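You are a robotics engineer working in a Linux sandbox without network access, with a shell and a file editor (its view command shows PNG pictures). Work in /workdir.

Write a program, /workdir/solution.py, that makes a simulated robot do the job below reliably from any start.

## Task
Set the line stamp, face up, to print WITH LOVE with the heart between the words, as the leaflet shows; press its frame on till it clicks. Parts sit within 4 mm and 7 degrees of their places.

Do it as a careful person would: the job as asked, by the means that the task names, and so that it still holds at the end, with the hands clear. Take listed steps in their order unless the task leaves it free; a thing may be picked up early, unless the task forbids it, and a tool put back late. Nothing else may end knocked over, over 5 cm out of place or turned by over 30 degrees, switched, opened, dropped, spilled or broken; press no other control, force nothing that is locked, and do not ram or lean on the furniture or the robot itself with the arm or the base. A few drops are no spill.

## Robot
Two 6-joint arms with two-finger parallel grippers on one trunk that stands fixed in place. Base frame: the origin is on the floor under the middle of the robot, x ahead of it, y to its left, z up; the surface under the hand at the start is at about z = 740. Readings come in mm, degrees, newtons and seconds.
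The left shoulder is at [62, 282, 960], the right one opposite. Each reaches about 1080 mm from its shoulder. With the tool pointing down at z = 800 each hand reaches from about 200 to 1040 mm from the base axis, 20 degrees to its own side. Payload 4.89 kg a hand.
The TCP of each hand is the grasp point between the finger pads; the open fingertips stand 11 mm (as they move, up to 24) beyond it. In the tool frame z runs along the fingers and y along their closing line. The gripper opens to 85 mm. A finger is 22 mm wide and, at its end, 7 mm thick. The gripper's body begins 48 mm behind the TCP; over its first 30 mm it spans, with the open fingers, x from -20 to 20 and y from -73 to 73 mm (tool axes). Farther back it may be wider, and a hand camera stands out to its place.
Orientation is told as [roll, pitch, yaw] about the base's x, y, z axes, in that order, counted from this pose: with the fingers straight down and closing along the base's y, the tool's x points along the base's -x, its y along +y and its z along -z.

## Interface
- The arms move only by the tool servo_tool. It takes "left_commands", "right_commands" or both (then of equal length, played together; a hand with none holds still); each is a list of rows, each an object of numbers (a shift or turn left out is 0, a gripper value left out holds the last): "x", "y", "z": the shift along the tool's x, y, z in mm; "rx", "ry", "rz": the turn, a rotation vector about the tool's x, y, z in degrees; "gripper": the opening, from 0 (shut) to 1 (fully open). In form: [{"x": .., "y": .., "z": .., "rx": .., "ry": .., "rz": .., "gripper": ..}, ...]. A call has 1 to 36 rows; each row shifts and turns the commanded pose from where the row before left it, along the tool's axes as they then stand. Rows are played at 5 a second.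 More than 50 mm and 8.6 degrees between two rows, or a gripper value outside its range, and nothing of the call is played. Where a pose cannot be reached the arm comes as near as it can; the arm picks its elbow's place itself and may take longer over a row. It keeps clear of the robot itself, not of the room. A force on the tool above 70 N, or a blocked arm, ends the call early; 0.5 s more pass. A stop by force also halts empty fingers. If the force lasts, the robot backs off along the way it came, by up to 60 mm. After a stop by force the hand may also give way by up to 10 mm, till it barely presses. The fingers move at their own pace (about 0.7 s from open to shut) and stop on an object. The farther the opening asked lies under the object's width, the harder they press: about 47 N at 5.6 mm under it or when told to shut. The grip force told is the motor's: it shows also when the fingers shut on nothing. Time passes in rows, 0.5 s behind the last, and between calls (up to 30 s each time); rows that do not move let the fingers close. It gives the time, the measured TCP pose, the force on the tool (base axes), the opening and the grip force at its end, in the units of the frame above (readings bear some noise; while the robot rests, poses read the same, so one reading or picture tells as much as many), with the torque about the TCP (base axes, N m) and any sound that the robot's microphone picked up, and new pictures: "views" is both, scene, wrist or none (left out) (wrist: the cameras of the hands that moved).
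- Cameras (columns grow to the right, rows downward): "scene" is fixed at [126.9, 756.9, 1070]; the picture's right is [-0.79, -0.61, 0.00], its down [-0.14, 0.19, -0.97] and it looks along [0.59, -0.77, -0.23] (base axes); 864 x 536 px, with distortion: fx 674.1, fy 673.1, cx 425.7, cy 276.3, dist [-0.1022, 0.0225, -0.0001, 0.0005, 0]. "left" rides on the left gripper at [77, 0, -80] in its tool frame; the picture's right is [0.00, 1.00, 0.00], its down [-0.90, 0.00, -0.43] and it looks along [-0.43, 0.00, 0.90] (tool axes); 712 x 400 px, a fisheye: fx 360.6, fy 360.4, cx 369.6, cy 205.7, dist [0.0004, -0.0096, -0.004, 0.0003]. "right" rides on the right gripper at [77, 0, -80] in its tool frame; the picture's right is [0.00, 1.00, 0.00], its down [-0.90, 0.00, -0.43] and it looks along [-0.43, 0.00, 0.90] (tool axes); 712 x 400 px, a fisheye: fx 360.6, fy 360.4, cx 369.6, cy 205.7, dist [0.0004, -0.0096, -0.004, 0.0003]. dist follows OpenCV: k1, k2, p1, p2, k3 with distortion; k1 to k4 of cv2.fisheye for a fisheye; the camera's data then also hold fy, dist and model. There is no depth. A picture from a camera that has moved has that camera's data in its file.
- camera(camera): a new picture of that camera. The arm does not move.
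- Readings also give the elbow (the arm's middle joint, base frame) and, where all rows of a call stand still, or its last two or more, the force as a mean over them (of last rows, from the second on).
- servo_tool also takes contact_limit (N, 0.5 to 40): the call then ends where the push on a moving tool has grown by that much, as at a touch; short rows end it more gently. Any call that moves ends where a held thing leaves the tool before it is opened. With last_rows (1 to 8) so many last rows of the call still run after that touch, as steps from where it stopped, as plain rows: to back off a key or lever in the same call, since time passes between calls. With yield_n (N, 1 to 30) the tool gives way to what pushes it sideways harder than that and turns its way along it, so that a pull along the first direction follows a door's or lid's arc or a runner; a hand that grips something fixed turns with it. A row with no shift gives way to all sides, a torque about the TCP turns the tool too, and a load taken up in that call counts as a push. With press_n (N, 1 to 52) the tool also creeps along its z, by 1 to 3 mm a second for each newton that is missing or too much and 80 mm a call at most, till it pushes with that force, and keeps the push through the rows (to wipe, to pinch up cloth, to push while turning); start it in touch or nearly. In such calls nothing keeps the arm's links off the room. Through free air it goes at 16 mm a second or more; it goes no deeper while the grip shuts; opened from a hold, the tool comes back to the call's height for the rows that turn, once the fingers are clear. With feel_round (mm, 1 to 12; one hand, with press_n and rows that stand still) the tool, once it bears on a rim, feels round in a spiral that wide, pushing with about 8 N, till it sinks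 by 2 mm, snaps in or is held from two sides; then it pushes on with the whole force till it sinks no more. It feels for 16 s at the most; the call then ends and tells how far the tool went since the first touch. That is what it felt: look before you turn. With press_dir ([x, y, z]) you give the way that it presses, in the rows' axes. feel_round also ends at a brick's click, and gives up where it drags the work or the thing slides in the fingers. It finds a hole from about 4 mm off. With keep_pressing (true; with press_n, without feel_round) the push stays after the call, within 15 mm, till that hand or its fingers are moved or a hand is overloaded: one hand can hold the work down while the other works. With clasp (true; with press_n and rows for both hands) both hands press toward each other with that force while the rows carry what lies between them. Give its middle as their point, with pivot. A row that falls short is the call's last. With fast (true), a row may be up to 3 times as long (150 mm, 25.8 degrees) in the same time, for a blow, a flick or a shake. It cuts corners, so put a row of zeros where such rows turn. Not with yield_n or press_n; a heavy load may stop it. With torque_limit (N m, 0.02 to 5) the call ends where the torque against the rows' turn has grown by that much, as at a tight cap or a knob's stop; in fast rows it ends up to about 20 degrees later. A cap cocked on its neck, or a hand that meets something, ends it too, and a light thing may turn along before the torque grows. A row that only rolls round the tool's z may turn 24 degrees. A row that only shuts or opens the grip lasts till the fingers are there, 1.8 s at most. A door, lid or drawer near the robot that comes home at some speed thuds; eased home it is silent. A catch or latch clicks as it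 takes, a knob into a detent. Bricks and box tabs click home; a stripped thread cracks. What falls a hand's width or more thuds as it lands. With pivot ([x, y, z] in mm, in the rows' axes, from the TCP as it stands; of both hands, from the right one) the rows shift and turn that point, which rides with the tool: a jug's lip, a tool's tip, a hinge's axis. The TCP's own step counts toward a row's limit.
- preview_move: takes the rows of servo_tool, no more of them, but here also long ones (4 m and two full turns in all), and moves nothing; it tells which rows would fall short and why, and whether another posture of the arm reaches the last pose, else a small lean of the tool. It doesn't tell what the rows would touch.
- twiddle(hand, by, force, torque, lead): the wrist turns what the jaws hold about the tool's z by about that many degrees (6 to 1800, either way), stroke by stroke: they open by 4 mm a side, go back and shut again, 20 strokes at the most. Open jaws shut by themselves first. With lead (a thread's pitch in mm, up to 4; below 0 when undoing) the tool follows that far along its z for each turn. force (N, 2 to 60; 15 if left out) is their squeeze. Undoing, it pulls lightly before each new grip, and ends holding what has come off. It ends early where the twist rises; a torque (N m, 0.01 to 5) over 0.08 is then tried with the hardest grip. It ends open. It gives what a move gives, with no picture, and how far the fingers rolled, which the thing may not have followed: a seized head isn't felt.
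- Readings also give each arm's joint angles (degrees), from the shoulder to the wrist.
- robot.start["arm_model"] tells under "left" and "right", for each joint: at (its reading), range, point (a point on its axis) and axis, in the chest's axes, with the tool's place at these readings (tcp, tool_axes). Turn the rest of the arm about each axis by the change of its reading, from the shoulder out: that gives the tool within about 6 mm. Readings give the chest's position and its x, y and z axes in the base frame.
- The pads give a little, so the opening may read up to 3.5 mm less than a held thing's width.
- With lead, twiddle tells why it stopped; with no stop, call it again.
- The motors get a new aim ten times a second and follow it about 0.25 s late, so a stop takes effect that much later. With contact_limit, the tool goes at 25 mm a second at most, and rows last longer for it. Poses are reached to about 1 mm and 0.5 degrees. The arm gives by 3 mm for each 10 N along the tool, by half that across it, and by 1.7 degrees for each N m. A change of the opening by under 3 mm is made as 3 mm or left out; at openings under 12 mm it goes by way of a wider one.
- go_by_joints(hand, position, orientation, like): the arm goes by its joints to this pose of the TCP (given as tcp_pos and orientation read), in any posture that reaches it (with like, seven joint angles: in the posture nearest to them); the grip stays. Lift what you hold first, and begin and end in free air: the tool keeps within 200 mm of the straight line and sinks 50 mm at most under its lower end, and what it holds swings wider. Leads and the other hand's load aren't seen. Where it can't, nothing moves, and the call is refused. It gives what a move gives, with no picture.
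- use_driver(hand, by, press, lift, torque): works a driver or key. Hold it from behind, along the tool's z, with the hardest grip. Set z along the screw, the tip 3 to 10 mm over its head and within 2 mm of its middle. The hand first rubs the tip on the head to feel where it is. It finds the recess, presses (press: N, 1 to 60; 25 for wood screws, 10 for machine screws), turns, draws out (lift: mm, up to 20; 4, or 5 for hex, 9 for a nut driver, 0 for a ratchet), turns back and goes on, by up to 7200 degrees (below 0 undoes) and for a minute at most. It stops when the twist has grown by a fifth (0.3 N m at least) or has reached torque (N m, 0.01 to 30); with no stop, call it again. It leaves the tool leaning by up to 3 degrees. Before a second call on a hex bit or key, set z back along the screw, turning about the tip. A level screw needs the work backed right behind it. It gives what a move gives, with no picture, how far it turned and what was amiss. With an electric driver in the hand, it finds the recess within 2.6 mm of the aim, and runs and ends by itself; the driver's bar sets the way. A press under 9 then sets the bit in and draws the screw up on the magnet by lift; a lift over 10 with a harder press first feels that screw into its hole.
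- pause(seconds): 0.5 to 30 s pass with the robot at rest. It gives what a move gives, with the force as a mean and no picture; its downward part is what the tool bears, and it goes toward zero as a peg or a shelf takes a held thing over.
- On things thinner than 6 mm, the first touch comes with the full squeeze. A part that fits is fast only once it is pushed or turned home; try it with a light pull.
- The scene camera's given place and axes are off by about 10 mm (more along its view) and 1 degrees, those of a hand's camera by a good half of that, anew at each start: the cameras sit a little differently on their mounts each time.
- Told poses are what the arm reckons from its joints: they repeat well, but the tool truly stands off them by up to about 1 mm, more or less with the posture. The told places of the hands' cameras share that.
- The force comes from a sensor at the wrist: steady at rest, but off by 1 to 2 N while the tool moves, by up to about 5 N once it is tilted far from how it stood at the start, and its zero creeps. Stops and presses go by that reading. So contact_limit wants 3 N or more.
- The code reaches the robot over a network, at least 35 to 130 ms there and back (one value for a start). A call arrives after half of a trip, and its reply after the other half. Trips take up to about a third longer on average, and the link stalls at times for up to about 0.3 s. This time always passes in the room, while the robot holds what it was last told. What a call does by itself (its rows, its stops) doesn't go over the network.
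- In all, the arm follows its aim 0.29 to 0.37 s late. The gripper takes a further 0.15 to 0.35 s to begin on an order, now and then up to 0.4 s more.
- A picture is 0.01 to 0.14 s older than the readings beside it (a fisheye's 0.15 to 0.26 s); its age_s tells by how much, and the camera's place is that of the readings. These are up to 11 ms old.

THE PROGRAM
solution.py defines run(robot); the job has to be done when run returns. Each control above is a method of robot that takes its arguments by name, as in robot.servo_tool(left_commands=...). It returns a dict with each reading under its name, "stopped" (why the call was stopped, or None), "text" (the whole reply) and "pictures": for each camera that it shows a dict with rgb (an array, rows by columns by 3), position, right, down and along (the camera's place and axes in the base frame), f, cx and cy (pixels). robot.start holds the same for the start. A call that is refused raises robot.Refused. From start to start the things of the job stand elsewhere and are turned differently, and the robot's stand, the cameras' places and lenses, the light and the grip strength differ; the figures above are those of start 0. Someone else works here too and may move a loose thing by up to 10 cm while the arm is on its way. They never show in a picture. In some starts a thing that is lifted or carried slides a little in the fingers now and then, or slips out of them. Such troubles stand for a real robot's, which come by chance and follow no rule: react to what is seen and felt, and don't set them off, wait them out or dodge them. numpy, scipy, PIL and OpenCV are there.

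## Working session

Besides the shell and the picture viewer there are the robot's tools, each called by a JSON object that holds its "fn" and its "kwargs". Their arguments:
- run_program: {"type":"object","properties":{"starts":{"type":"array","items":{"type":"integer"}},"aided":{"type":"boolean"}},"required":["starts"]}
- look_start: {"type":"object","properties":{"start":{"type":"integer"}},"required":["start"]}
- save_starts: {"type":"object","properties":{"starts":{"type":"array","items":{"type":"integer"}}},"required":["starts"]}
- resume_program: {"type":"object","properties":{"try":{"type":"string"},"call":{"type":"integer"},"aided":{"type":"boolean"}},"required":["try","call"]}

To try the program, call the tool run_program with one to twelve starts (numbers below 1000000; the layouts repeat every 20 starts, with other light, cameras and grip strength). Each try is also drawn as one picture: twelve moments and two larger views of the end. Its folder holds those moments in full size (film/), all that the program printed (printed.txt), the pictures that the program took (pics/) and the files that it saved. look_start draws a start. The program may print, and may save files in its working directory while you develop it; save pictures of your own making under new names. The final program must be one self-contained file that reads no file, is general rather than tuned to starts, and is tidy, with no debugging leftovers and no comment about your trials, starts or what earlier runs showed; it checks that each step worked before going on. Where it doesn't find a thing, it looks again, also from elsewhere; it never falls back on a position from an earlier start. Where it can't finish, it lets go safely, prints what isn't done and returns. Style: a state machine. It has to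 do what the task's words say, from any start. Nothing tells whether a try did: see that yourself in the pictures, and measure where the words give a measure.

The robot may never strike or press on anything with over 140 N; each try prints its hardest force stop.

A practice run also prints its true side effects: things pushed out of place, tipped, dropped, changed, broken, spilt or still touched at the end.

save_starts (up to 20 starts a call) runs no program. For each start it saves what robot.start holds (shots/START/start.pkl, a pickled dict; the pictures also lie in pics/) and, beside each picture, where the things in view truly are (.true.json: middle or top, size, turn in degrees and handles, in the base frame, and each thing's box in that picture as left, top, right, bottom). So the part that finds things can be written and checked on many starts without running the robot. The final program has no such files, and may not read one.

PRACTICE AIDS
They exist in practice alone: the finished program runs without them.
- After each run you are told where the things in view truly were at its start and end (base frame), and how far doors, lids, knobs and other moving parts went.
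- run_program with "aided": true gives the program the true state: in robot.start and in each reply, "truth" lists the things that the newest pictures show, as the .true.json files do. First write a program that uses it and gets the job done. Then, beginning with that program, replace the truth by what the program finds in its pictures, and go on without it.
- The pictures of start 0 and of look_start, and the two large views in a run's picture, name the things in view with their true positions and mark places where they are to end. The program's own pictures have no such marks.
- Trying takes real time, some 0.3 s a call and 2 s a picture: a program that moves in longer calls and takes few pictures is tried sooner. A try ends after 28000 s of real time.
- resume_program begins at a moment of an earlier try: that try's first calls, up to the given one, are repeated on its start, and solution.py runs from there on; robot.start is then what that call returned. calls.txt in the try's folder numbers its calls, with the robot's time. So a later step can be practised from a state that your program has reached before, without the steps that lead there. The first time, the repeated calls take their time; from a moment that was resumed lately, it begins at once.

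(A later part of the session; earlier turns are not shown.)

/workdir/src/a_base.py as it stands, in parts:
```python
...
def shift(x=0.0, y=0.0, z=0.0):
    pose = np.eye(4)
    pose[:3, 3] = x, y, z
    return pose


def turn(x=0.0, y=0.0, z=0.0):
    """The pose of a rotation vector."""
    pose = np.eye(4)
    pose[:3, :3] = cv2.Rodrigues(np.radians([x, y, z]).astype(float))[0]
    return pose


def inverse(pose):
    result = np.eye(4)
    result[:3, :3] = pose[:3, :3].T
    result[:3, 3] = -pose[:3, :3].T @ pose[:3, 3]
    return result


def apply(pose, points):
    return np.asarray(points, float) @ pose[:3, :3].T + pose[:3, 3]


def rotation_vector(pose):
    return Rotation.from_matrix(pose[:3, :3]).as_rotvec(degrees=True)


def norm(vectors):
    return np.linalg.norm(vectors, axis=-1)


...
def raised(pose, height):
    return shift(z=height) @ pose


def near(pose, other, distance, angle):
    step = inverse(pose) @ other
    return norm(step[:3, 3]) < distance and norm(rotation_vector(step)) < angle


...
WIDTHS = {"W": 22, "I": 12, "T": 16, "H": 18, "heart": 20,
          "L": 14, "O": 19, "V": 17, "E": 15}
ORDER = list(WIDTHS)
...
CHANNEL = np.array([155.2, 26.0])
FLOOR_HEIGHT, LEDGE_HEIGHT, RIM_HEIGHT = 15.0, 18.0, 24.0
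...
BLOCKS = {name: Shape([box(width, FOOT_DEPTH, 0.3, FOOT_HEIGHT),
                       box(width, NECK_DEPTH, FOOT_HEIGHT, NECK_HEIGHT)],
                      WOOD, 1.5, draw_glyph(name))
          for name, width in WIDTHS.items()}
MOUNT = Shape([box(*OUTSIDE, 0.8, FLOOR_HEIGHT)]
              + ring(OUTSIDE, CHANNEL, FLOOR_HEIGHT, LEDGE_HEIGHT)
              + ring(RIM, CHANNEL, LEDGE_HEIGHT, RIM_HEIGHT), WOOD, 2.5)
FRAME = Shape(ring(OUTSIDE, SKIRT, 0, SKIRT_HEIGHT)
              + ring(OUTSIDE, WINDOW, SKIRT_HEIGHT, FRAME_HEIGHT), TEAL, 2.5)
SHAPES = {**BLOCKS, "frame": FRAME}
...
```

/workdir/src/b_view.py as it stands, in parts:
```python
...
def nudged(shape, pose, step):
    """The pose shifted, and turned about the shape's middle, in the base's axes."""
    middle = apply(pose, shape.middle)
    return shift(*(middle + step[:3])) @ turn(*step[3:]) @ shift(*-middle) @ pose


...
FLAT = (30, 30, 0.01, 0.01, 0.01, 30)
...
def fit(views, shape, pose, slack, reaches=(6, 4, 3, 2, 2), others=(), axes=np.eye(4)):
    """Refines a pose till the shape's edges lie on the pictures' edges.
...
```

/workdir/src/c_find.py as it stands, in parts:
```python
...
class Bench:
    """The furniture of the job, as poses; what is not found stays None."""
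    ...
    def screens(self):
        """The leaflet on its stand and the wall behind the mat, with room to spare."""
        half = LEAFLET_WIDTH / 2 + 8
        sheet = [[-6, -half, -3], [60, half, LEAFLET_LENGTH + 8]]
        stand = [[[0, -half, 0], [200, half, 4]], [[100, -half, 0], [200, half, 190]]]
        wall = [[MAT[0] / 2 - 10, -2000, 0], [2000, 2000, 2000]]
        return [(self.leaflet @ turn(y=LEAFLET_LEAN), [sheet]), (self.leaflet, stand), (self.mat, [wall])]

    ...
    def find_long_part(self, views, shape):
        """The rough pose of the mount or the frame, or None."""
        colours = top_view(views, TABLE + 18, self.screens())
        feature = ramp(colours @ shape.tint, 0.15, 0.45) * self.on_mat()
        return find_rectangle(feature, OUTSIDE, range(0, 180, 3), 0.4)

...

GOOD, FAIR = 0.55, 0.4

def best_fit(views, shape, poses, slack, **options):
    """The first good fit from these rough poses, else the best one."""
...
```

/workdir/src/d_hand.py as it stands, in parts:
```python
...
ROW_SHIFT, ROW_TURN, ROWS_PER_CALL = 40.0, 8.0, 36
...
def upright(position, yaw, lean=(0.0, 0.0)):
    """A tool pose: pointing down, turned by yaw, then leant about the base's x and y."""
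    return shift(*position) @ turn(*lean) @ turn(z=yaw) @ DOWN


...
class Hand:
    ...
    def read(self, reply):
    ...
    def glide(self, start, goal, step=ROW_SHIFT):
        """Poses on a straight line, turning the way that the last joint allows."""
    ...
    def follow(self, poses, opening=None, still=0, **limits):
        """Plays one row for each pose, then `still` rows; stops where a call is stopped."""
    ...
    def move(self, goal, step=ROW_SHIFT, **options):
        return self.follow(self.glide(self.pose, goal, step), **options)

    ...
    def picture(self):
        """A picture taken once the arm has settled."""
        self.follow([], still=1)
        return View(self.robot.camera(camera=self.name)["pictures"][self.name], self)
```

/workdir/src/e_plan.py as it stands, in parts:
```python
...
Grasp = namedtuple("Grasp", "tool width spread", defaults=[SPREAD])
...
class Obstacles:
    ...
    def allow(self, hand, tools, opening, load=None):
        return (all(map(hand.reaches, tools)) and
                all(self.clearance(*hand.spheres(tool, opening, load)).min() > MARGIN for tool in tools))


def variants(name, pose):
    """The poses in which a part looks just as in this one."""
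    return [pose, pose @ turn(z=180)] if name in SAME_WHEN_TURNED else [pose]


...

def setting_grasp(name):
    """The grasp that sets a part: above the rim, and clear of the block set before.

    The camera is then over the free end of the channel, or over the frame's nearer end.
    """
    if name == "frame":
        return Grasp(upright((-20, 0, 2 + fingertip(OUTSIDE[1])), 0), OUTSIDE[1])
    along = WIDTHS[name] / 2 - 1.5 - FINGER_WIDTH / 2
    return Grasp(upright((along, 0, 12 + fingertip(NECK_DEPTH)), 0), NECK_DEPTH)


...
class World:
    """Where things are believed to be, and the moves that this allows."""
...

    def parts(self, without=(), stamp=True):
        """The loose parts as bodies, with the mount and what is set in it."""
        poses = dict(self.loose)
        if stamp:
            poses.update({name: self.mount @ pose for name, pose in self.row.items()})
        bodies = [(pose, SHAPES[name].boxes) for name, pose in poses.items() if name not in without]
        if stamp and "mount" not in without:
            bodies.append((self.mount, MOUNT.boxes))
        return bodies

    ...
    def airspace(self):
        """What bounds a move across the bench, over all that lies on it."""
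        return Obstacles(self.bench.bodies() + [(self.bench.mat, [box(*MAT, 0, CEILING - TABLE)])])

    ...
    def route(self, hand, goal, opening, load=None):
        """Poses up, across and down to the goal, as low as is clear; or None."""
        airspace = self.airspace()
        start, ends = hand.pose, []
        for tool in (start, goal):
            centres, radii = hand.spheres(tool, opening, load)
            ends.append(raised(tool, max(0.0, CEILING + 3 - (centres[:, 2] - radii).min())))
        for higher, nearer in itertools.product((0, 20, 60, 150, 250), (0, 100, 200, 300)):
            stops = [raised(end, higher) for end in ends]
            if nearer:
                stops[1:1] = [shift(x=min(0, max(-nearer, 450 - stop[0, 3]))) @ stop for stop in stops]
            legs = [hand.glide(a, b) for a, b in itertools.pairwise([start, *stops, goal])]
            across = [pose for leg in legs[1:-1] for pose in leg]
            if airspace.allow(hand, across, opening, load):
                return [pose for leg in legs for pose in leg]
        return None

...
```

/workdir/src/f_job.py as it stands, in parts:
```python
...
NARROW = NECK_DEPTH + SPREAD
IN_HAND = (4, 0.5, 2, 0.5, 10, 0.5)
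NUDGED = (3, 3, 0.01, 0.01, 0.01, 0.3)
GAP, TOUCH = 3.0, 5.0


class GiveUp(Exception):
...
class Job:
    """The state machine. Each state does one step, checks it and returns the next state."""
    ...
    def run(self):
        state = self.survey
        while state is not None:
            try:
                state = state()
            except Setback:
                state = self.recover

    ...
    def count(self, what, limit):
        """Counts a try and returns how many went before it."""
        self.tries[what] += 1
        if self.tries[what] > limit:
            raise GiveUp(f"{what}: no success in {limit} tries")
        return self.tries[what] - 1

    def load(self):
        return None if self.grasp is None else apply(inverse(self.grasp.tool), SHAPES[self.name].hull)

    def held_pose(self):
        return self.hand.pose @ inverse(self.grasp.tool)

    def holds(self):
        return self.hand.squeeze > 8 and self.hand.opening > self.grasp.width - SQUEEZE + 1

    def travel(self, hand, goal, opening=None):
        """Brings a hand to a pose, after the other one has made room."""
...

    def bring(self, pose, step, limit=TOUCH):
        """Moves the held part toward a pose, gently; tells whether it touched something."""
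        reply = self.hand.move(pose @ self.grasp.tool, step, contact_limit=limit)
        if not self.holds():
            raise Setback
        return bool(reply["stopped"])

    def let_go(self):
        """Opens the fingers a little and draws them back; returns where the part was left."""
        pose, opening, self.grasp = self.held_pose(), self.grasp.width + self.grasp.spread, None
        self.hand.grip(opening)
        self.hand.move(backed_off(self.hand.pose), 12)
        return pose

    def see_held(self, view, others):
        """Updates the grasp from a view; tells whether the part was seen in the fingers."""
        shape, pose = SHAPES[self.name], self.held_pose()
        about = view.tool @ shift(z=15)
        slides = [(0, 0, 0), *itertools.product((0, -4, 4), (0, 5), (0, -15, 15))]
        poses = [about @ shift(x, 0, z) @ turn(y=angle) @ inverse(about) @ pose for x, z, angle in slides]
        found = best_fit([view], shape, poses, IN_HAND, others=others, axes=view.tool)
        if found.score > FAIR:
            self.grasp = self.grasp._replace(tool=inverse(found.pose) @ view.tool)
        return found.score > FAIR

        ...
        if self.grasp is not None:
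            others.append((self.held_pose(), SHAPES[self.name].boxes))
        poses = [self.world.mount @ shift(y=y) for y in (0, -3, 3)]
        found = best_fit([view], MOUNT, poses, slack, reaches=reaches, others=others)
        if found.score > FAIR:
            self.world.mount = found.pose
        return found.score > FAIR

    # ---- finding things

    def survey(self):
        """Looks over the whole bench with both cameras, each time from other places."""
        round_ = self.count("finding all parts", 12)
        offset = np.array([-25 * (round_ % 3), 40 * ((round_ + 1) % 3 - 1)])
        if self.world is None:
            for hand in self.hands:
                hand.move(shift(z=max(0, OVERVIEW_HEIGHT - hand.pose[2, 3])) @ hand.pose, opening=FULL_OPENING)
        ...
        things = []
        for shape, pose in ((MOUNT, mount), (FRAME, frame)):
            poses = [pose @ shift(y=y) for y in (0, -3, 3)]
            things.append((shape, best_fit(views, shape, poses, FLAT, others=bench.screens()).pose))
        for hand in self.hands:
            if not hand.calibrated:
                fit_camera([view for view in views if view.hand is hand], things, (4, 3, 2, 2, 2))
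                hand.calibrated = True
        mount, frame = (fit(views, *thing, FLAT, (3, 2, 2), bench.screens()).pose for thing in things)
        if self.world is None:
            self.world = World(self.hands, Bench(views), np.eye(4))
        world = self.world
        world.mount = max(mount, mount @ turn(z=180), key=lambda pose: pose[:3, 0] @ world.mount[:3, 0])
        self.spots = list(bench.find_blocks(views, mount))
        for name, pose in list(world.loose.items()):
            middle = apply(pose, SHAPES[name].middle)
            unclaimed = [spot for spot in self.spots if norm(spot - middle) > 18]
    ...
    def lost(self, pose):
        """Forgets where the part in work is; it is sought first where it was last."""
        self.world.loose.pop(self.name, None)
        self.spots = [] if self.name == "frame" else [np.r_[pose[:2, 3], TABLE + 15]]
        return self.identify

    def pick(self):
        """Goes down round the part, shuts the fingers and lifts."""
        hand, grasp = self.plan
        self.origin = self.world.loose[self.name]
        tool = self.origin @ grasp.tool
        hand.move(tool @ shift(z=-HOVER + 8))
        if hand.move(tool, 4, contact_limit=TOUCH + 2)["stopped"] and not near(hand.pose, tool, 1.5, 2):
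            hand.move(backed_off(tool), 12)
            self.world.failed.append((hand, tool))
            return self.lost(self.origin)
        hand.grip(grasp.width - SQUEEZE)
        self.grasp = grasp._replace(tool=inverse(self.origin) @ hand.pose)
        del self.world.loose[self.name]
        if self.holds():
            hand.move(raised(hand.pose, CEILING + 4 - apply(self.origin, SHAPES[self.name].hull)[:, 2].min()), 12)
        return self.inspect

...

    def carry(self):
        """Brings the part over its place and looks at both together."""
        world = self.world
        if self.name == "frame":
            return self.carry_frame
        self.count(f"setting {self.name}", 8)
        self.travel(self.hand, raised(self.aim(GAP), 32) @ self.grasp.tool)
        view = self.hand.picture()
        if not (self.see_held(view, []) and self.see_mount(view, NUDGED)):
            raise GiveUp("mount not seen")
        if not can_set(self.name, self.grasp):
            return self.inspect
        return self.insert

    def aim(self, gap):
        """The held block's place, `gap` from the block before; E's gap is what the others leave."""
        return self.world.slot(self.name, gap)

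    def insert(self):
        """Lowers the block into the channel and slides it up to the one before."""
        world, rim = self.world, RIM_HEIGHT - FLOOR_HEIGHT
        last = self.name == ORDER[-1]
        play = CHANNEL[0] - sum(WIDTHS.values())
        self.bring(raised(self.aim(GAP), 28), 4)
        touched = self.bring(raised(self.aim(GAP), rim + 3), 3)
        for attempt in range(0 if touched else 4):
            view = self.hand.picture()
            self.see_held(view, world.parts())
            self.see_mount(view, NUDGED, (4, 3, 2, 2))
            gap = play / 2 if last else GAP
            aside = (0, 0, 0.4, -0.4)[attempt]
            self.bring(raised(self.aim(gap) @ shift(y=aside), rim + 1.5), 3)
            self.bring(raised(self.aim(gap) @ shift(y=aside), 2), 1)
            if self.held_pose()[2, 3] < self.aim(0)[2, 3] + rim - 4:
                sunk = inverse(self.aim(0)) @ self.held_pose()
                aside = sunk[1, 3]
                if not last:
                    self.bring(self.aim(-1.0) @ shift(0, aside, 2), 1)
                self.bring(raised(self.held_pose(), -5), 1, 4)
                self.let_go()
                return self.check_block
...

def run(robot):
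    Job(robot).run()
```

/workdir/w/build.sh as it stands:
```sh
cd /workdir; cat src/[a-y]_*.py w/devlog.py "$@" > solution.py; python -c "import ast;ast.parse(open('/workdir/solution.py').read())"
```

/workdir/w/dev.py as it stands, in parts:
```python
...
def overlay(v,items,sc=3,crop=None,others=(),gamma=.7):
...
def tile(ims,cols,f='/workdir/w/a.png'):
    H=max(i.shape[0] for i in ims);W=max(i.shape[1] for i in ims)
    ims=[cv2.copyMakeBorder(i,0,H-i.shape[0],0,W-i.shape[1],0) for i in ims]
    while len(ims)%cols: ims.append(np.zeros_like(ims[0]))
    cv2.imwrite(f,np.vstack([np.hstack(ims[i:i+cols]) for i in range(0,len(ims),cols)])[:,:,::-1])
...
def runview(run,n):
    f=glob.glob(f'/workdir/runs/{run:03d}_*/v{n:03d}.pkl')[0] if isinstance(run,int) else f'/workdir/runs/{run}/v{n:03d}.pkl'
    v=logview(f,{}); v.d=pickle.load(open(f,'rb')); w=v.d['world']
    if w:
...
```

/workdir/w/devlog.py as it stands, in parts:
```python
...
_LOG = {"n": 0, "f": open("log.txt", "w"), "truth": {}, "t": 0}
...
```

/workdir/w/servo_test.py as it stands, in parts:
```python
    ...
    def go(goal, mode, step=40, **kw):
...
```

```bash
cd /workdir && python - <<'E'
p='src/f_job.py'; s=open(p).read()
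a=s.index("    def bring(self"); b=s.index("    def let_go")
s=s[:a]+'''    def bring(self, pose, step, limit=TOUCH, exactly=False):
        """Moves the held part toward a pose, gently; tells whether it touched something.

        A turn too small for the arm to follow well is left out, unless `exactly`.
        """
        goal, held = pose @ self.grasp.tool, self.held_pose()
        if not exactly and near(held, pose, np.inf, 0.6):
            goal = shift(*(pose - held)[:3, 3]) @ self.hand.pose
        reply = self.hand.move(goal, step, contact_limit=limit)
        if not self.holds():
            raise Setback
        return bool(reply["stopped"])

'''+s[b:]
a=s.index("    def see_held"); b=s.index("    # ---- finding things")
s=s[:a]+'''    def see_held(self, view):
        """Updates the grasp from a view; tells whether the part still sits as it did.

        One view hardly tells a shift along the line of sight from a tilt. So the part is
        taken to have slid along the fingers, unless a tilt fits clearly better.
        """
        if not self.holds():
            raise Setback
        shape, pose, pads = SHAPES[self.name], self.held_pose(), view.tool @ shift(z=15)
        options = dict(reaches=(4, 3, 2, 2), others=self.world.parts(), axes=view.tool)
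        found = fit([view], shape, pose, SLID, **options)
        if found.score < GOOD:
            poses = [pads @ shift(z=z) @ turn(y=angle) @ inverse(pads) @ pose
                     for z, angle in itertools.product((0, 3, 6, 9), (0, -10, 10, -20, 20))]
            other = best_fit([view], shape, poses[1:], SLID, **options)
            found = other if other.score > found.score + 0.1 else found
        if found.score > POOR:
            self.grasp = self.grasp._replace(tool=inverse(found.pose) @ view.tool)
        return found.score > POOR and near(found.pose, pose, 2.5, 2)

    def see_mount(self, view):
        """Updates the mount's pose from a view; tells whether it was seen."""
        others = self.world.parts(["mount"])
        if self.grasp is not None:
            others.append((self.held_pose(), SHAPES[self.name].boxes))
        poses = [self.world.mount @ shift(y=y) for y in (0, -3, 3)]
        found = best_fit([view], MOUNT, poses, NUDGED, others=others)
        if found.score > FAIR:
            self.world.mount = found.pose
        return found.score > FAIR

'''+s[b:]
s=s.replace("IN_HAND = (4, 0.5, 2, 0.5, 10, 0.5)","SLID = (0.01, 1, 4, 0.01, 0.01, 0.01)\nSEATED = (4, 0.5, 0.01, 0.01, 0.01, 1)")
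s=s.replace('''        self.grasp = grasp._replace(tool=inverse(self.origin) @ hand.pose)
''','''        self.grasp = grasp._replace(tool=inverse(clamped(SHAPES[self.name], inverse(hand.pose) @ self.origin)))
''')
s=s.replace('''        if not self.holds():
            raise Setback
        seen = self.see_held(hand.picture(), [])
''','''        seen = self.see_held(hand.picture())
''')
a=s.index("    def carry(self)"); b=s.index("def run(robot)")
s=s[:a]+'''    def carry(self):
        """Brings the part over its place and looks at both together."""
        self.count(f"setting {self.name}", 12)
        self.travel(self.hand, raised(self.aim(GAP), 32) @ self.grasp.tool)
        view = self.hand.picture()
        if not self.see_held(view):
            return self.inspect
        if not self.see_mount(view):
            return self.seek_mount
        return self.lower_frame if self.name == "frame" else self.lower

    def seek_mount(self):
        """Looks round for a mount that is not where it was."""
        world, views = self.world, []
        self.count("finding the mount", 6)
        for x, y in (0, 0), (-40, 90), (-40, -90), (80, 0):
            tool = upright(world.mount[:3, 3] + (x - 60, y, 130), 0)
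            if world.airspace().allow(self.hand, [tool], self.hand.opening):
                self.travel(self.hand, tool)
                views.append(self.hand.picture())
                if world.find_mount(views):
                    break
        return self.inspect

    def aim(self, gap):
        """The held part's place; a block's is `gap` short of the block before."""
        if self.name == "frame":
            return min(variants("frame", self.world.slot("frame")), key=lambda p: norm(p - self.place).sum())
        return self.world.slot(self.name, gap + self.world.loose_end())

    def lower(self):
        """Lowers the block till it hangs just over the channel, and looks again."""
        touched = self.bring(raised(self.aim(GAP), 28), 4) or self.bring(raised(self.aim(GAP), DEPTH + 3), 3)
        if not touched:
            view = self.hand.picture()
            if self.see_held(view) and self.see_mount(view):
                return self.insert
        return self.withdraw

    def withdraw(self):
        self.hand.move(raised(self.hand.pose, self.aim(0)[2, 3] + 32 - self.held_pose()[2, 3]), 12)
        return self.inspect

    def insert(self):
        """Feels the block down to the channel's floor; on the rim, tries a little aside."""
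        world, gap = self.world, GAP + self.world.loose_end()
        aside = ASIDE[self.count(f"fitting {self.name} in", 4 * len(ASIDE)) % len(ASIDE)]
        if self.name == ORDER[-1]:
            self.bring(raised(world.slot(self.name, -1), DEPTH + 3), 1)
            gap = (inverse(self.held_pose()) @ world.slot(self.name))[0, 3] + PLAY / 2
        place = world.slot(self.name, gap) @ shift(y=aside)
        for height in (2, 3, 2):
            self.bring(raised(place, DEPTH + height), 3)
            if norm((self.held_pose() - place)[:2, 3]) < 0.4:
                break
        self.bring(raised(place, -4), 1, 4)
        if self.held_pose()[2, 3] < place[2, 3] + DEPTH / 2:
            return self.seat
        self.hand.move(raised(self.hand.pose, 3))
        return self.lower if aside != ASIDE[-1] else self.withdraw

    def seat(self):
        """Slides the block up to the one before, and lets it go."""
        standing = self.held_pose()
        if self.name != ORDER[-1]:
            gap = (inverse(standing) @ self.world.slot(self.name))[0, 3]
            self.bring(raised(standing, 1.2), 2)
            self.bring(standing @ shift(gap + 1, 0, 1.2), 1)
            self.bring(raised(self.held_pose(), -1.2), 1, 4)
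        self.let_go()
        return self.check_block

    def check_block(self):
        """Looks whether the block stands on the channel's floor, in its place."""
        world = self.world
        self.hand.move(self.hand.pose @ shift(x=20))
        view, others = self.hand.picture(), world.parts()
        world.row = {name: inverse(world.mount) @ world.slot(name) for name in [*world.row, self.name]}
        self.see_mount(view)
        slot = world.slot(self.name)
        poses = [slot @ shift(x=x) for x in (0, -3)]
        found = best_fit([view], BLOCKS[self.name], poses, SEATED, others=world.parts([self.name]), axes=slot)
        if found.score < FAIR or not near(found.pose, slot, 3.5, 5):
            del world.row[self.name]
            return self.lost(found.pose)
        world.row[self.name] = inverse(world.mount) @ found.pose
        return self.choose

    # ---- the frame

    def lower_frame(self):
        return None


'''+s[b:]
s=s.replace("view, others = self.hand.picture(), world.parts()\n        world.row = {","view = self.hand.picture()\n        world.row = {")
s=s.replace("GAP, TOUCH = 3.0, 5.0","GAP, TOUCH = 3.0, 5.0\nDEPTH, PLAY = RIM_HEIGHT - FLOOR_HEIGHT, CHANNEL[0] - sum(WIDTHS.values())\nASIDE = (0.0, 0.0, 0.5, -0.5, 1.0, -1.0)")
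s=s.replace('''        mount, frame = (fit(views, *thing''','''        mount, frame = (fit(views, *thing''')
open(p,'w').write(s)

p='src/c_find.py'; s=open(p).read()
s=s.replace("GOOD, FAIR = 0.55, 0.4","GOOD, FAIR, POOR = 0.55, 0.4, 0.3")
open(p,'w').write(s)

p='src/e_plan.py'; s=open(p).read()
s=s.replace('''def setting_grasp(name):''','''def clamped(shape, pose):
    """A part's pose in the tool's frame once the fingers have centred it."""
    across = max(np.vstack([pose[:3, :2].T, -pose[:3, :2].T]), key=lambda axis: axis[1])
    straighten = np.degrees(np.cross(across, [0, 1, 0]))
    return nudged(shape, pose, np.r_[0, -apply(pose, shape.middle)[1], 0, straighten])


def setting_grasp(name):''')
s=s.replace('''    def parts(self, without=(), stamp=True):''','''    def loose_end(self):
        """How far the block set last stands short of its place."""
        for name, pose in reversed(self.row.items()):
            return max(0.0, (inverse(self.mount @ pose) @ self.slot(name))[0, 3])
        return 0.0

    def find_mount(self, views):
        """Seeks the mount anywhere in the views; tells whether it was found."""
        rough = self.bench.find_long_part(views, MOUNT)
        if rough is None:
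            return False
        rough = max(rough, rough @ turn(z=180), key=lambda pose: pose[:3, 0] @ self.mount[:3, 0])
        row = [(rough @ pose, BLOCKS[name].boxes) for name, pose in self.row.items()]
        poses = [rough @ shift(x, y) for x, y in itertools.product((0, -4, 4), (0, -3, 3))]
        found = best_fit(views, MOUNT, poses, FLAT, others=self.bench.screens() + row)
        if found.score > FAIR:
            self.mount = found.pose
        return found.score > FAIR

    def parts(self, without=(), stamp=True):''')
s=s.replace('''            legs = [hand.glide(a, b) for a, b in itertools.pairwise([start, *stops, goal])]''','''            legs = [hand.glide(a, b, step) for a, b in itertools.pairwise([start, *stops, goal])]''')
s=s.replace('''        airspace = self.airspace()
        start, ends = hand.pose, []''','''        airspace, step = self.airspace(), ROW_SHIFT if load is None else ROW_SHIFT / 2
        start, ends = hand.pose, []''')
open(p,'w').write(s)
E
grep -n "hand.move(tool" src/f_job.py; sh w/build.sh
```

```text
268:        hand.move(tool @ shift(z=-HOVER + 8))
269:        if hand.move(tool, 4, contact_limit=TOUCH + 2)["stopped"] and not near(hand.pose, tool, 1.5, 2):
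```

{"fn": "run_program", "kwargs": {"starts": [2], "aided": true}}

```text
start 2: the program ran to its end; ended at 463 s after 341 calls; force stops 0; side effects: type frame is still touched; picture: runs/014_start2/film.png
truly, at the start (base frame, mm): stamp mount middle [631.0, -66.0, 752.0], turned -31.0 degrees; letter w type block middle [688.0, 229.0, 758.0], turned -5.0 degrees; letter i type block middle [563.0, 39.0, 752.0], turned -64.0 degrees; letter t type block middle [730.0, 78.0, 752.0], turned -77.0 degrees; letter h type block middle [499.0, 347.0, 752.0], turned 91.0 degrees; heart type block middle [570.0, 391.0, 752.0], turned 5.0 degrees; letter l type block middle [626.0, 270.0, 758.0], turned 79.0 degrees; letter o type block middle [735.0, 34.0, 752.0], turned -74.0 degrees; letter v type block middle [637.0, 51.0, 752.0], turned 23.0 degrees; letter e type block middle [645.0, 315.0, 758.0], turned -90.0 degrees; stamp frame middle [614.0, -298.0, 757.0], turned -121.0 degrees; frame rest middle [614.0, -298.0, 746.0], turned -121.0 degrees; type board middle [645.0, 247.0, 743.0], turned -90.0 degrees; line stamp leaflet middle [909.0, -76.0, 873.0], turned -88.0 degrees
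truly, at the end (base frame, mm): stamp mount middle [638.0, -72.0, 752.0], turned -31.0 degrees; letter w type block middle [695.0, -107.0, 767.0], turned -31.0 degrees; letter i type block middle [680.0, -98.0, 767.0], turned 149.0 degrees; letter t type block middle [668.0, -90.0, 767.0], turned -31.0 degrees; letter h type block middle [654.0, -82.0, 767.0], turned -31.0 degrees; heart type block middle [638.0, -72.0, 767.0], turned -31.0 degrees; letter l type block middle [623.0, -63.0, 767.0], turned -31.0 degrees; letter o type block middle [609.0, -55.0, 767.0], turned -31.0 degrees; letter v type block middle [593.0, -45.0, 767.0], turned -31.0 degrees; letter e type block middle [579.0, -37.0, 767.0], turned -31.0 degrees; stamp frame middle [638.0, -72.0, 793.0], turned 149.0 degrees; frame rest middle [614.0, -298.0, 746.0], turned -121.0 degrees; line stamp leaflet middle [909.0, -76.0, 873.0], turned -88.0 degrees; type board middle [645.0, 247.0, 743.0], turned -90.0 degrees
```

```bash
cd /workdir && L=runs/014_start2/log.txt; grep -E '^[A-Z]' $L | awk '{printf "%s:%s ", tolower($1), $2}'; echo; sed -n '/^CARRY T/,/^CHOOSE T/p' $L | cut -c1-150; sed -n '/^LOWER E/,$p' $L | cut -c1-150
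```

```text
survey:None identify:None identify:None identify:None identify:None identify:None identify:None identify:None identify:None identify:None identify:None puzzle:None choose:None approach:W pick:W inspect:W carry:W lower:W insert:W seat:W check_block:W choose:W approach:I pick:I inspect:I carry:I lower:I insert:I seat:I check_block:I choose:I approach:T pick:T inspect:T carry:T lower:T insert:T seat:T check_block:T choose:T approach:H pick:H inspect:H carry:H lower:H insert:H seat:H check_block:H choose:H approach:heart pick:heart inspect:heart carry:heart lower:heart insert:heart seat:heart check_block:heart choose:heart approach:L pick:L inspect:L carry:L lower:L insert:L seat:L check_block:L choose:L approach:O pick:O inspect:O carry:O lower:O insert:O seat:O check_block:O choose:O approach:V pick:V inspect:V carry:V lower:V insert:V seat:V check_block:V choose:V approach:E identify:E identify:E puzzle:E puzzle:E choose:E survey:E identify:E identify:E puzzle:E choose:E approach:E pick:E inspect:E carry:E lower:E insert:E seat:E check_block:E choose:E approach:frame pick:frame inspect:frame carry:frame lower_frame:frame 
CARRY T t=173 cpu=24
   mv r 9 [656.5 -81.6 822. ] err [-0.02  0.49 -0.71  0.2   0.2   0.12] op 18.9 sq 24 F [ 0.2  0.1 -0.3]   
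   view 30 right
   fit T 0.79/91 [660.2 -83.8 787.6 -31.6   0.3] moved [-0.   -0.08  0.06 -0.    0.    0.  ]
   fit mount 0.74/345 [632.2 -67.6 740.  -31.4   0. ] moved [-0.01 -0.31 -0.   -0.   -0.   -0.04]
LOWER T t=176 cpu=24
   mv r 2 [656.1 -82.2 817.2] err [ 0.12 -0.12  0.04  0.    0.   -0.  ] op 18.9 sq 24 F [0.  0.1 0. ] 5.0  
   mv r 6 [656.3 -82.3 801. ] err [-0.1  -0.1   0.24  0.    0.   -0.  ] op 18.9 sq 25 F [-0.1 -0.1 -0.2] 5.0  
   view 31 right
   fit T 0.66/91 [659.9 -84.6 767.  -31.6   0.3] moved [-0.    0.01  0.01 -0.    0.    0.  ]
   fit mount 0.69/299 [632.3 -67.5 740.  -31.5   0. ] moved [ 0.09  0.1  -0.    0.   -0.   -0.1 ]
INSERT T t=180 cpu=24
   mv r 1 [656.2 -82.  800.3] err [ 0.23  0.06 -0.07  0.    0.   -0.  ] op 18.9 sq 24 F [-0.1  0.4 -0.2] 5.0  
   mv r 16 [656.1 -82.  790. ] err [ 0.32 -0.01 -4.77  0.    0.   -0.  ] op 18.9 sq 24 F [-0.4  0.   0.4] 4 stopped in row 13 (right hand): the force 
SEAT T t=184 cpu=24
   mv r 1 [656.1 -81.8 791.1] err [0.1  0.17 0.1  0.   0.   0.  ] op 18.9 sq 25 F [-0.2  0.2 -0.2] 5.0  
   mv r 5 [659.4 -84.6 791.3] err [ 0.31 -0.49 -0.11  0.    0.1  -0.  ] op 18.9 sq 25 F [-0.9  0.3  0.2] 5.0  
   mv r 2 [659.4 -84.4 790.2] err [ 0.11  0.17 -0.1   0.   -0.1   0.  ] op 18.9 sq 24 F [-0.6  0.   0.3] 4  
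   mv r 0 [659.4 -84.4 790.3] err  op 29.1 sq 0 F [-0.6 -0.1  0.1]   
   mv r 3 [659.4 -84.6 825.4] err [-0.04 -0.29 -0.1  -0.1   0.    0.  ] op 29.1 sq 0 F [-0.1  0.  -0.4]   
CHECK_BLOCK T t=191 cpu=24
   mv r 1 [642.3 -74.6 824.9] err [-0.2  -0.44  0.54  0.1   0.   -0.  ] op 28.8 sq 0 F [-0.2  0.4  0.1]   
   view 32 right
   fit mount 0.70/441 [632.9 -68.7 740.  -31.7   0. ] moved [ 1.08 -0.65 -0.   -0.   -0.   -0.2 ]
   fit T 0.54/133 [663.1 -86.9 755.  -31.4   0. ] moved [-0.3   0.39  0.   -0.    0.    0.32]
CHOOSE T t=193 cpu=24
LOWER E t=430 cpu=41
   mv r 2 [572.2 -31.6 818.7] err [0.26 0.21 0.11 0.   0.   0.  ] op 19.2 sq 25 F [-0.3 -0.4 -0.2] 5.0  
   mv r 6 [571.8 -31.6 803.1] err [ 0.6  -0.   -0.29  0.    0.    0.  ] op 19.2 sq 24 F [ 0.3 -0.2 -0.2] 5.0  
   view 72 right
   fit E 0.55/130 [576.4 -34.4 767.4 -31.4   0.3] moved [ 0. -0.  0.  0. -0. -0.]
   fit mount 0.53/119 [637.6 -71.4 740.  -31.1   0. ] moved [-0.17  0.17 -0.    0.   -0.    0.09]
INSERT E t=434 cpu=41
   mv r 5 [576.3 -33.4 803.3] err [-0.07  0.72 -0.49 -0.    0.1   0.1 ] op 19.2 sq 24 F [-0.5  0.  -0.7] 5.0  
   mv r 1 [574.6 -34.  801. ] err [ 0.08 -0.68  0.82  0.   -0.1  -0.1 ] op 19.2 sq 24 F [-0.1  0.  -0.6] 5.0  
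   mv r 1 [575.  -32.8 803.3] err [ 0.3   0.56 -0.49  0.    0.    0.  ] op 19.2 sq 25 F [-0.4 -0.2 -0.5] 5.0  
   mv r 1 [574.7 -33.9 802. ] err [-0.02 -0.53 -0.19  0.    0.   -0.  ] op 19.2 sq 25 F [-0.2 -0.1 -0.3] 5.0  
   mv r 16 [574.7 -34.  791.4] err [-0.07 -0.62 -4.59  0.    0.    0.  ] op 19.2 sq 25 F [0.  0.  0.2] 4 stopped in row 15 (right hand): the force on 
SEAT E t=442 cpu=41
   mv r 0 [574.7 -34.1 791.4] err  op 29.1 sq 0 F [ 0.1 -0.1 -0.1]   
   mv r 3 [575.  -34.2 825.9] err [-0.31  0.01  0.5   0.    0.    0.  ] op 29.1 sq 0 F [ 0.  -0.4 -0.6]   
CHECK_BLOCK E t=445 cpu=41
   mv r 1 [557.9 -23.9 826.4] err [-0.04 -0.12 -0.5   0.   -0.1   0.1 ] op 29.1 sq 0 F [ 0.3  0.1 -0.1]   
   view 73 right
   fit mount 0.51/260 [637.5 -72.5 740.  -31.5   0. ] moved [ 0.47 -1.02  0.    0.   -0.   -0.39]
   fit E 0.58/153 [578.6 -36.5 755.  -30.8   0. ] moved [-1.11 -0.01 -0.   -0.   -0.    0.71]
CHOOSE E t=446 cpu=42
APPROACH frame t=446 cpu=42
   mv r 12 [ 601.5 -315.9  811.9] err [ 0.11  1.   -0.39 -0.   -0.1  -0.09] op 56.0 sq 0 F [ 0.1  0.  -0.1]   
   view 74 right
   fit frame 0.73/398 [ 614.2 -298.3  753.    58.8    0. ] moved [ 1.51 -0.8   0.    0.   -0.   -0.15]
PICK frame t=451 cpu=42
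   mv r 1 [ 604.3 -315.8  803.3] err [ 0.08 -0.6   0.21 -0.   -0.1  -0.13] op 56.0 sq 0 F [-0.2  0.2 -0.4]   
   mv r 7 [ 603.4 -315.3  776.4] err [ 0.12  0.43  0.11 -0.1  -0.1   0.37] op 56.0 sq 0 F [ 0.  -0.4  0.2] 7.0  
   mv r 0 [ 603.4 -315.2  776.4] err  op 46.1 sq 24 F [ 0.  -0.3 -0.2]   
   mv r 3 [ 603.2 -315.3  812. ] err [ 0.19  0.12 -0.6  -0.   -0.   -0.  ] op 46.1 sq 24 F [ 0.  -0.3 -1.2]   
INSPECT frame t=458 cpu=42
   view 75 right
   fit frame 0.64/268 [ 613.5 -298.3  788.7   58.5    0.1] moved [-0.   -0.13  0.4  -0.   -0.    0.  ]
CARRY frame t=459 cpu=42
   mv r 13 [620.8 -61.3 812.3] err [ 0.05  0.73  0.71  0.1   0.   -0.05] op 46.1 sq 25 F [ 0.1  0.  -0.6]   
   view 76 right
   fit frame 0.61/270 [637.9 -71.9 788.9 -31.5   0. ] moved [ 0.    0.06 -0.47 -0.   -0.    0.  ]
   fit mount 0.74/90 [638.  -71.9 740.  -31.2   0. ] moved [ 0.11  0.8  -0.   -0.    0.    0.35]
LOWER_FRAME frame t=463 cpu=42
```

View /workdir/runs/014_start2/film.png

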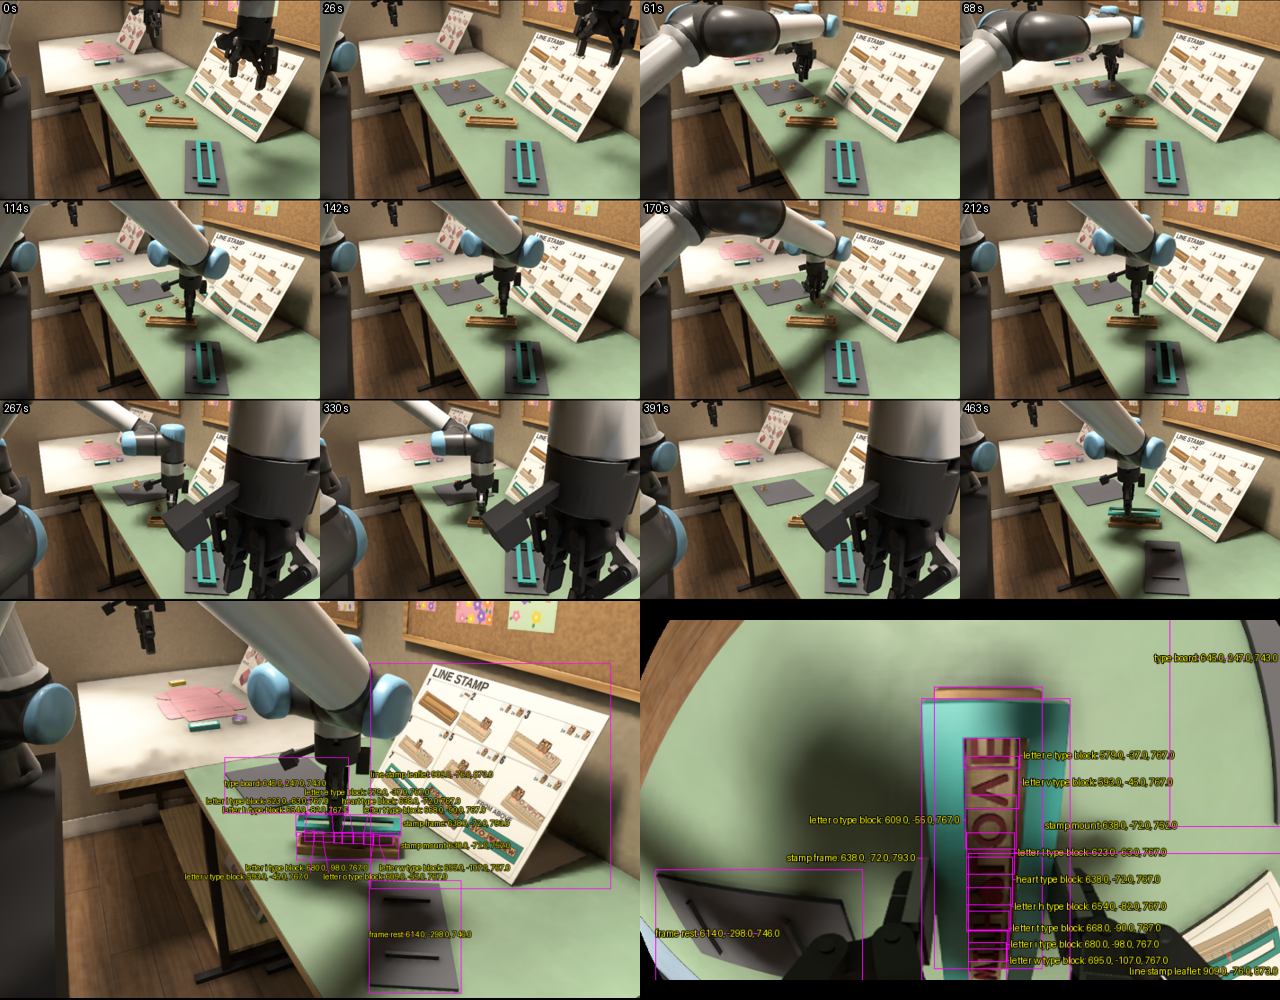

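```bash
cd /workdir && cat > w/t17.py <<'E'
exec(open('w/dev.py').read())
ims=[]
for n in (73,76):
    v=runview(14,n); w=v.world
    items=[(MOUNT,w.mount)]+[(BLOCKS[k],w.mount@p) for k,p in w.row.items()]
    if n==76: items.append((FRAME,v.tool@inverse(Grasp(*v.d['grasp']).tool)))
    for it in ([],items):
        im=overlay(v,it,2.5); ims.append(im[:,680:1180])
tile(ims,4)
E
python w/t17.py; sed -n '/^APPROACH E/,/^PICK E/p' runs/014_start2/log.txt | grep -v ' mv ' | cut -c1-150; grep -c . runs/014_start2/calls.txt; tail -4 runs/014_start2/calls.txt
```

```text
APPROACH E t=367 cpu=33
   view 58 left
   fit E 0.01/179 [645.1 315.3 745.7 -93.1   0. ] moved [-0.02  0.31 -0.    0.   -0.   -3.38]
IDENTIFY E t=371 cpu=33
   view 59 left
   read [] 
IDENTIFY E t=376 cpu=33
PUZZLE E t=376 cpu=33
   read [] 
PUZZLE E t=376 cpu=33
CHOOSE E t=376 cpu=33
SURVEY E t=376 cpu=33
   view 60 left
   view 61 left
   view 62 left
   view 63 left
   view 64 right
   view 65 right
   view 66 right
   view 67 right
   fit mount 0.59/5026 [635.9 -72.7 740.  148.6   0. ] moved [-0.86 -0.33  0.01 -0.    0.    1.59]
   fit frame 0.72/2808 [ 612.7 -299.2  753.    58.9    0. ] moved [ 0.81  0.2  -0.   -0.    0.   -1.09]
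   fit mount 0.59/5026 [635.9 -72.7 740.  148.6   0. ] moved [ 0.   -0.    0.01 -0.    0.    0.  ]
   fit frame 0.71/2808 [ 612.7 -299.2  753.    58.9    0. ] moved [ 0. -0. -0. -0.  0.  0.]
IDENTIFY E t=403 cpu=40
   view 68 right
   read [('E', 0.79, 0), ('E', 0.79, 0), ('E', 0.76, 9), ('E', 0.7, 0), ('E', 0.67, 9)] [570.8 286.  745.7 -82.1   0. ]
IDENTIFY E t=413 cpu=40
PUZZLE E t=413 cpu=40
CHOOSE E t=413 cpu=40
APPROACH E t=413 cpu=40
   view 69 right
   fit E 0.72/181 [571.1 286.1 745.7 -81.7   0. ] moved [-0.06  0.31  0.    0.    0.    0.46]
PICK E t=417 cpu=40
341
338 458.7 s camera
339 462.2 s servo_tool
340 463.1 s servo_tool
341 463.1 s camera
```

View /workdir/w/a.png

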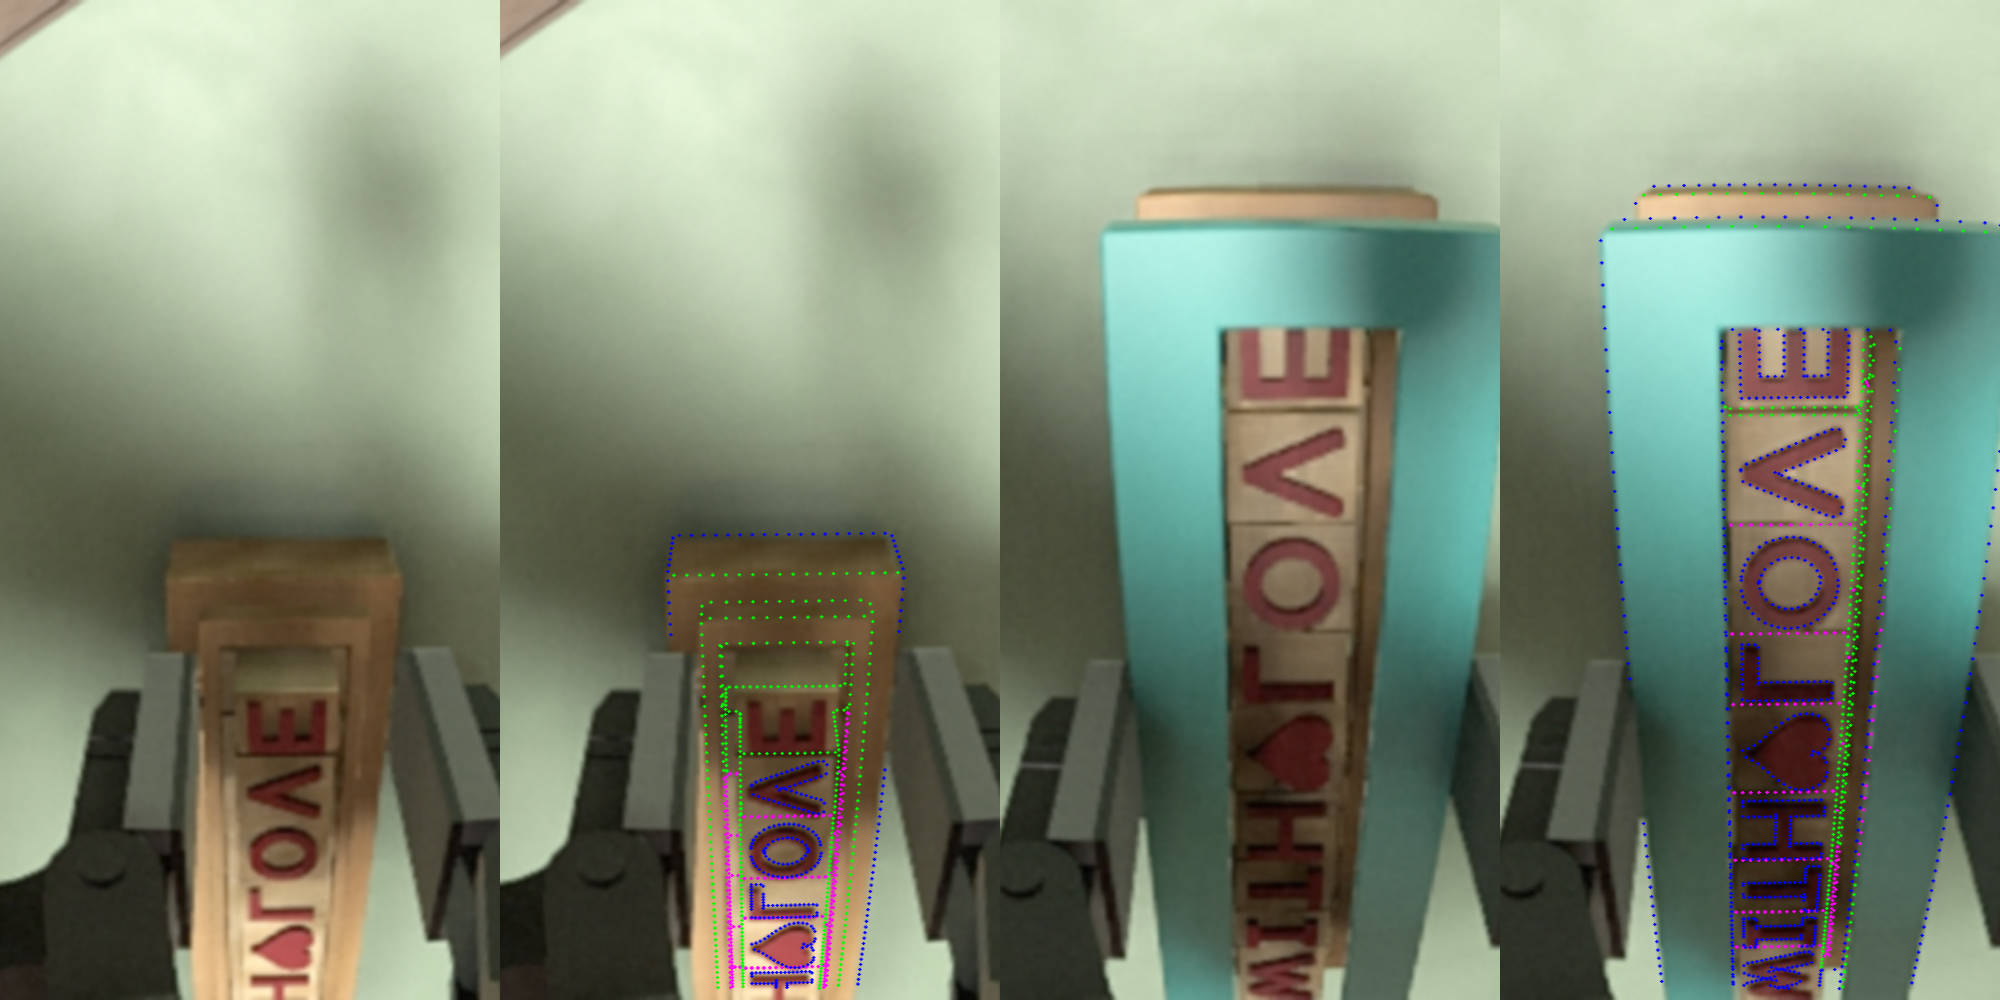

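```bash
cd /workdir && cat > w/resume.py <<'E'

# ---- dev only: rebuilds a Job from a logged view
import glob as _glob
def resumed(robot, folder, number, start):
    real = robot.start
    class Proxy:
        def __getattr__(s, k): return getattr(robot, k)
    proxy = Proxy(); proxy.start = _pickle.load(open(f"/workdir/shots/{start % 20}/start.pkl", "rb")); proxy.Refused = robot.Refused
    job = Job(proxy); _LOG["job"] = job
    reply = robot.pause(seconds=0.5)
    hands = {h.name: h for h in job.hands}
    for n in range(1, number + 1):
        d = _pickle.load(open(f"/workdir/runs/{folder}/v{n:03d}.pkl", "rb"))
        h = hands[d["name"]]; h.camera, h.mat_colour, h.calibrated = d["camera"], d["mat"], True
    for hand in job.hands: hand.read(reply)
    w = d["world"]; b = Bench.__new__(Bench); b.__dict__ = w["bench"]
    job.world = World(job.hands, b, w["mount"]); job.world.loose, job.world.row = w["loose"], w["row"]
    job.hand, job.name, job.grasp = h, d["part"], d["grasp"] and Grasp(*d["grasp"])
    if job.grasp: job.place = job.held_pose(); job.origin = job.held_pose()
    return job
E
cat > w/exp1.py <<'E'

def run(robot):
    job = resumed(robot, "014_start2", 76, 2); hand = job.hand
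    def where(tag, r=None):
        e = inverse(job.aim(0)) @ job.held_pose()
        print(tag, e[:3, 3].round(2), rotation_vector(e).round(2), "F", hand.force, "op", hand.opening, (r or {}).get("stopped"))
    for k in range(3):
        v = hand.picture(); job.see_held(v); job.see_mount(v); where("seen")
        job.bring(raised(job.aim(0), 20 - 2 * k), 3, exactly=True); where("moved")
    job.bring(raised(job.aim(0), -3), 1); where("down")
    hand.picture()
    r = hand.follow([], still=3, press_n=10, feel_round=2); where("feel", r); print(r["text"][:600])
    hand.picture()
    r = hand.follow([], still=3, press_n=10, feel_round=2); where("feel", r); print(r["text"][:300])
    hand.picture()
    for n in (20, 30):
        r = hand.follow([], still=10, press_n=n); where("press", r); print(r["text"][:300], [k for k in r if "sound" in k or "hear" in k])
    hand.picture()
E
sh w/build.sh w/resume.py w/exp1.py; ls shots | tr '\n' ' '
```

```text
0 1 10 11 12 13 14 15 16 17 18 19 2 3 4 5 6 7 8 9 
```

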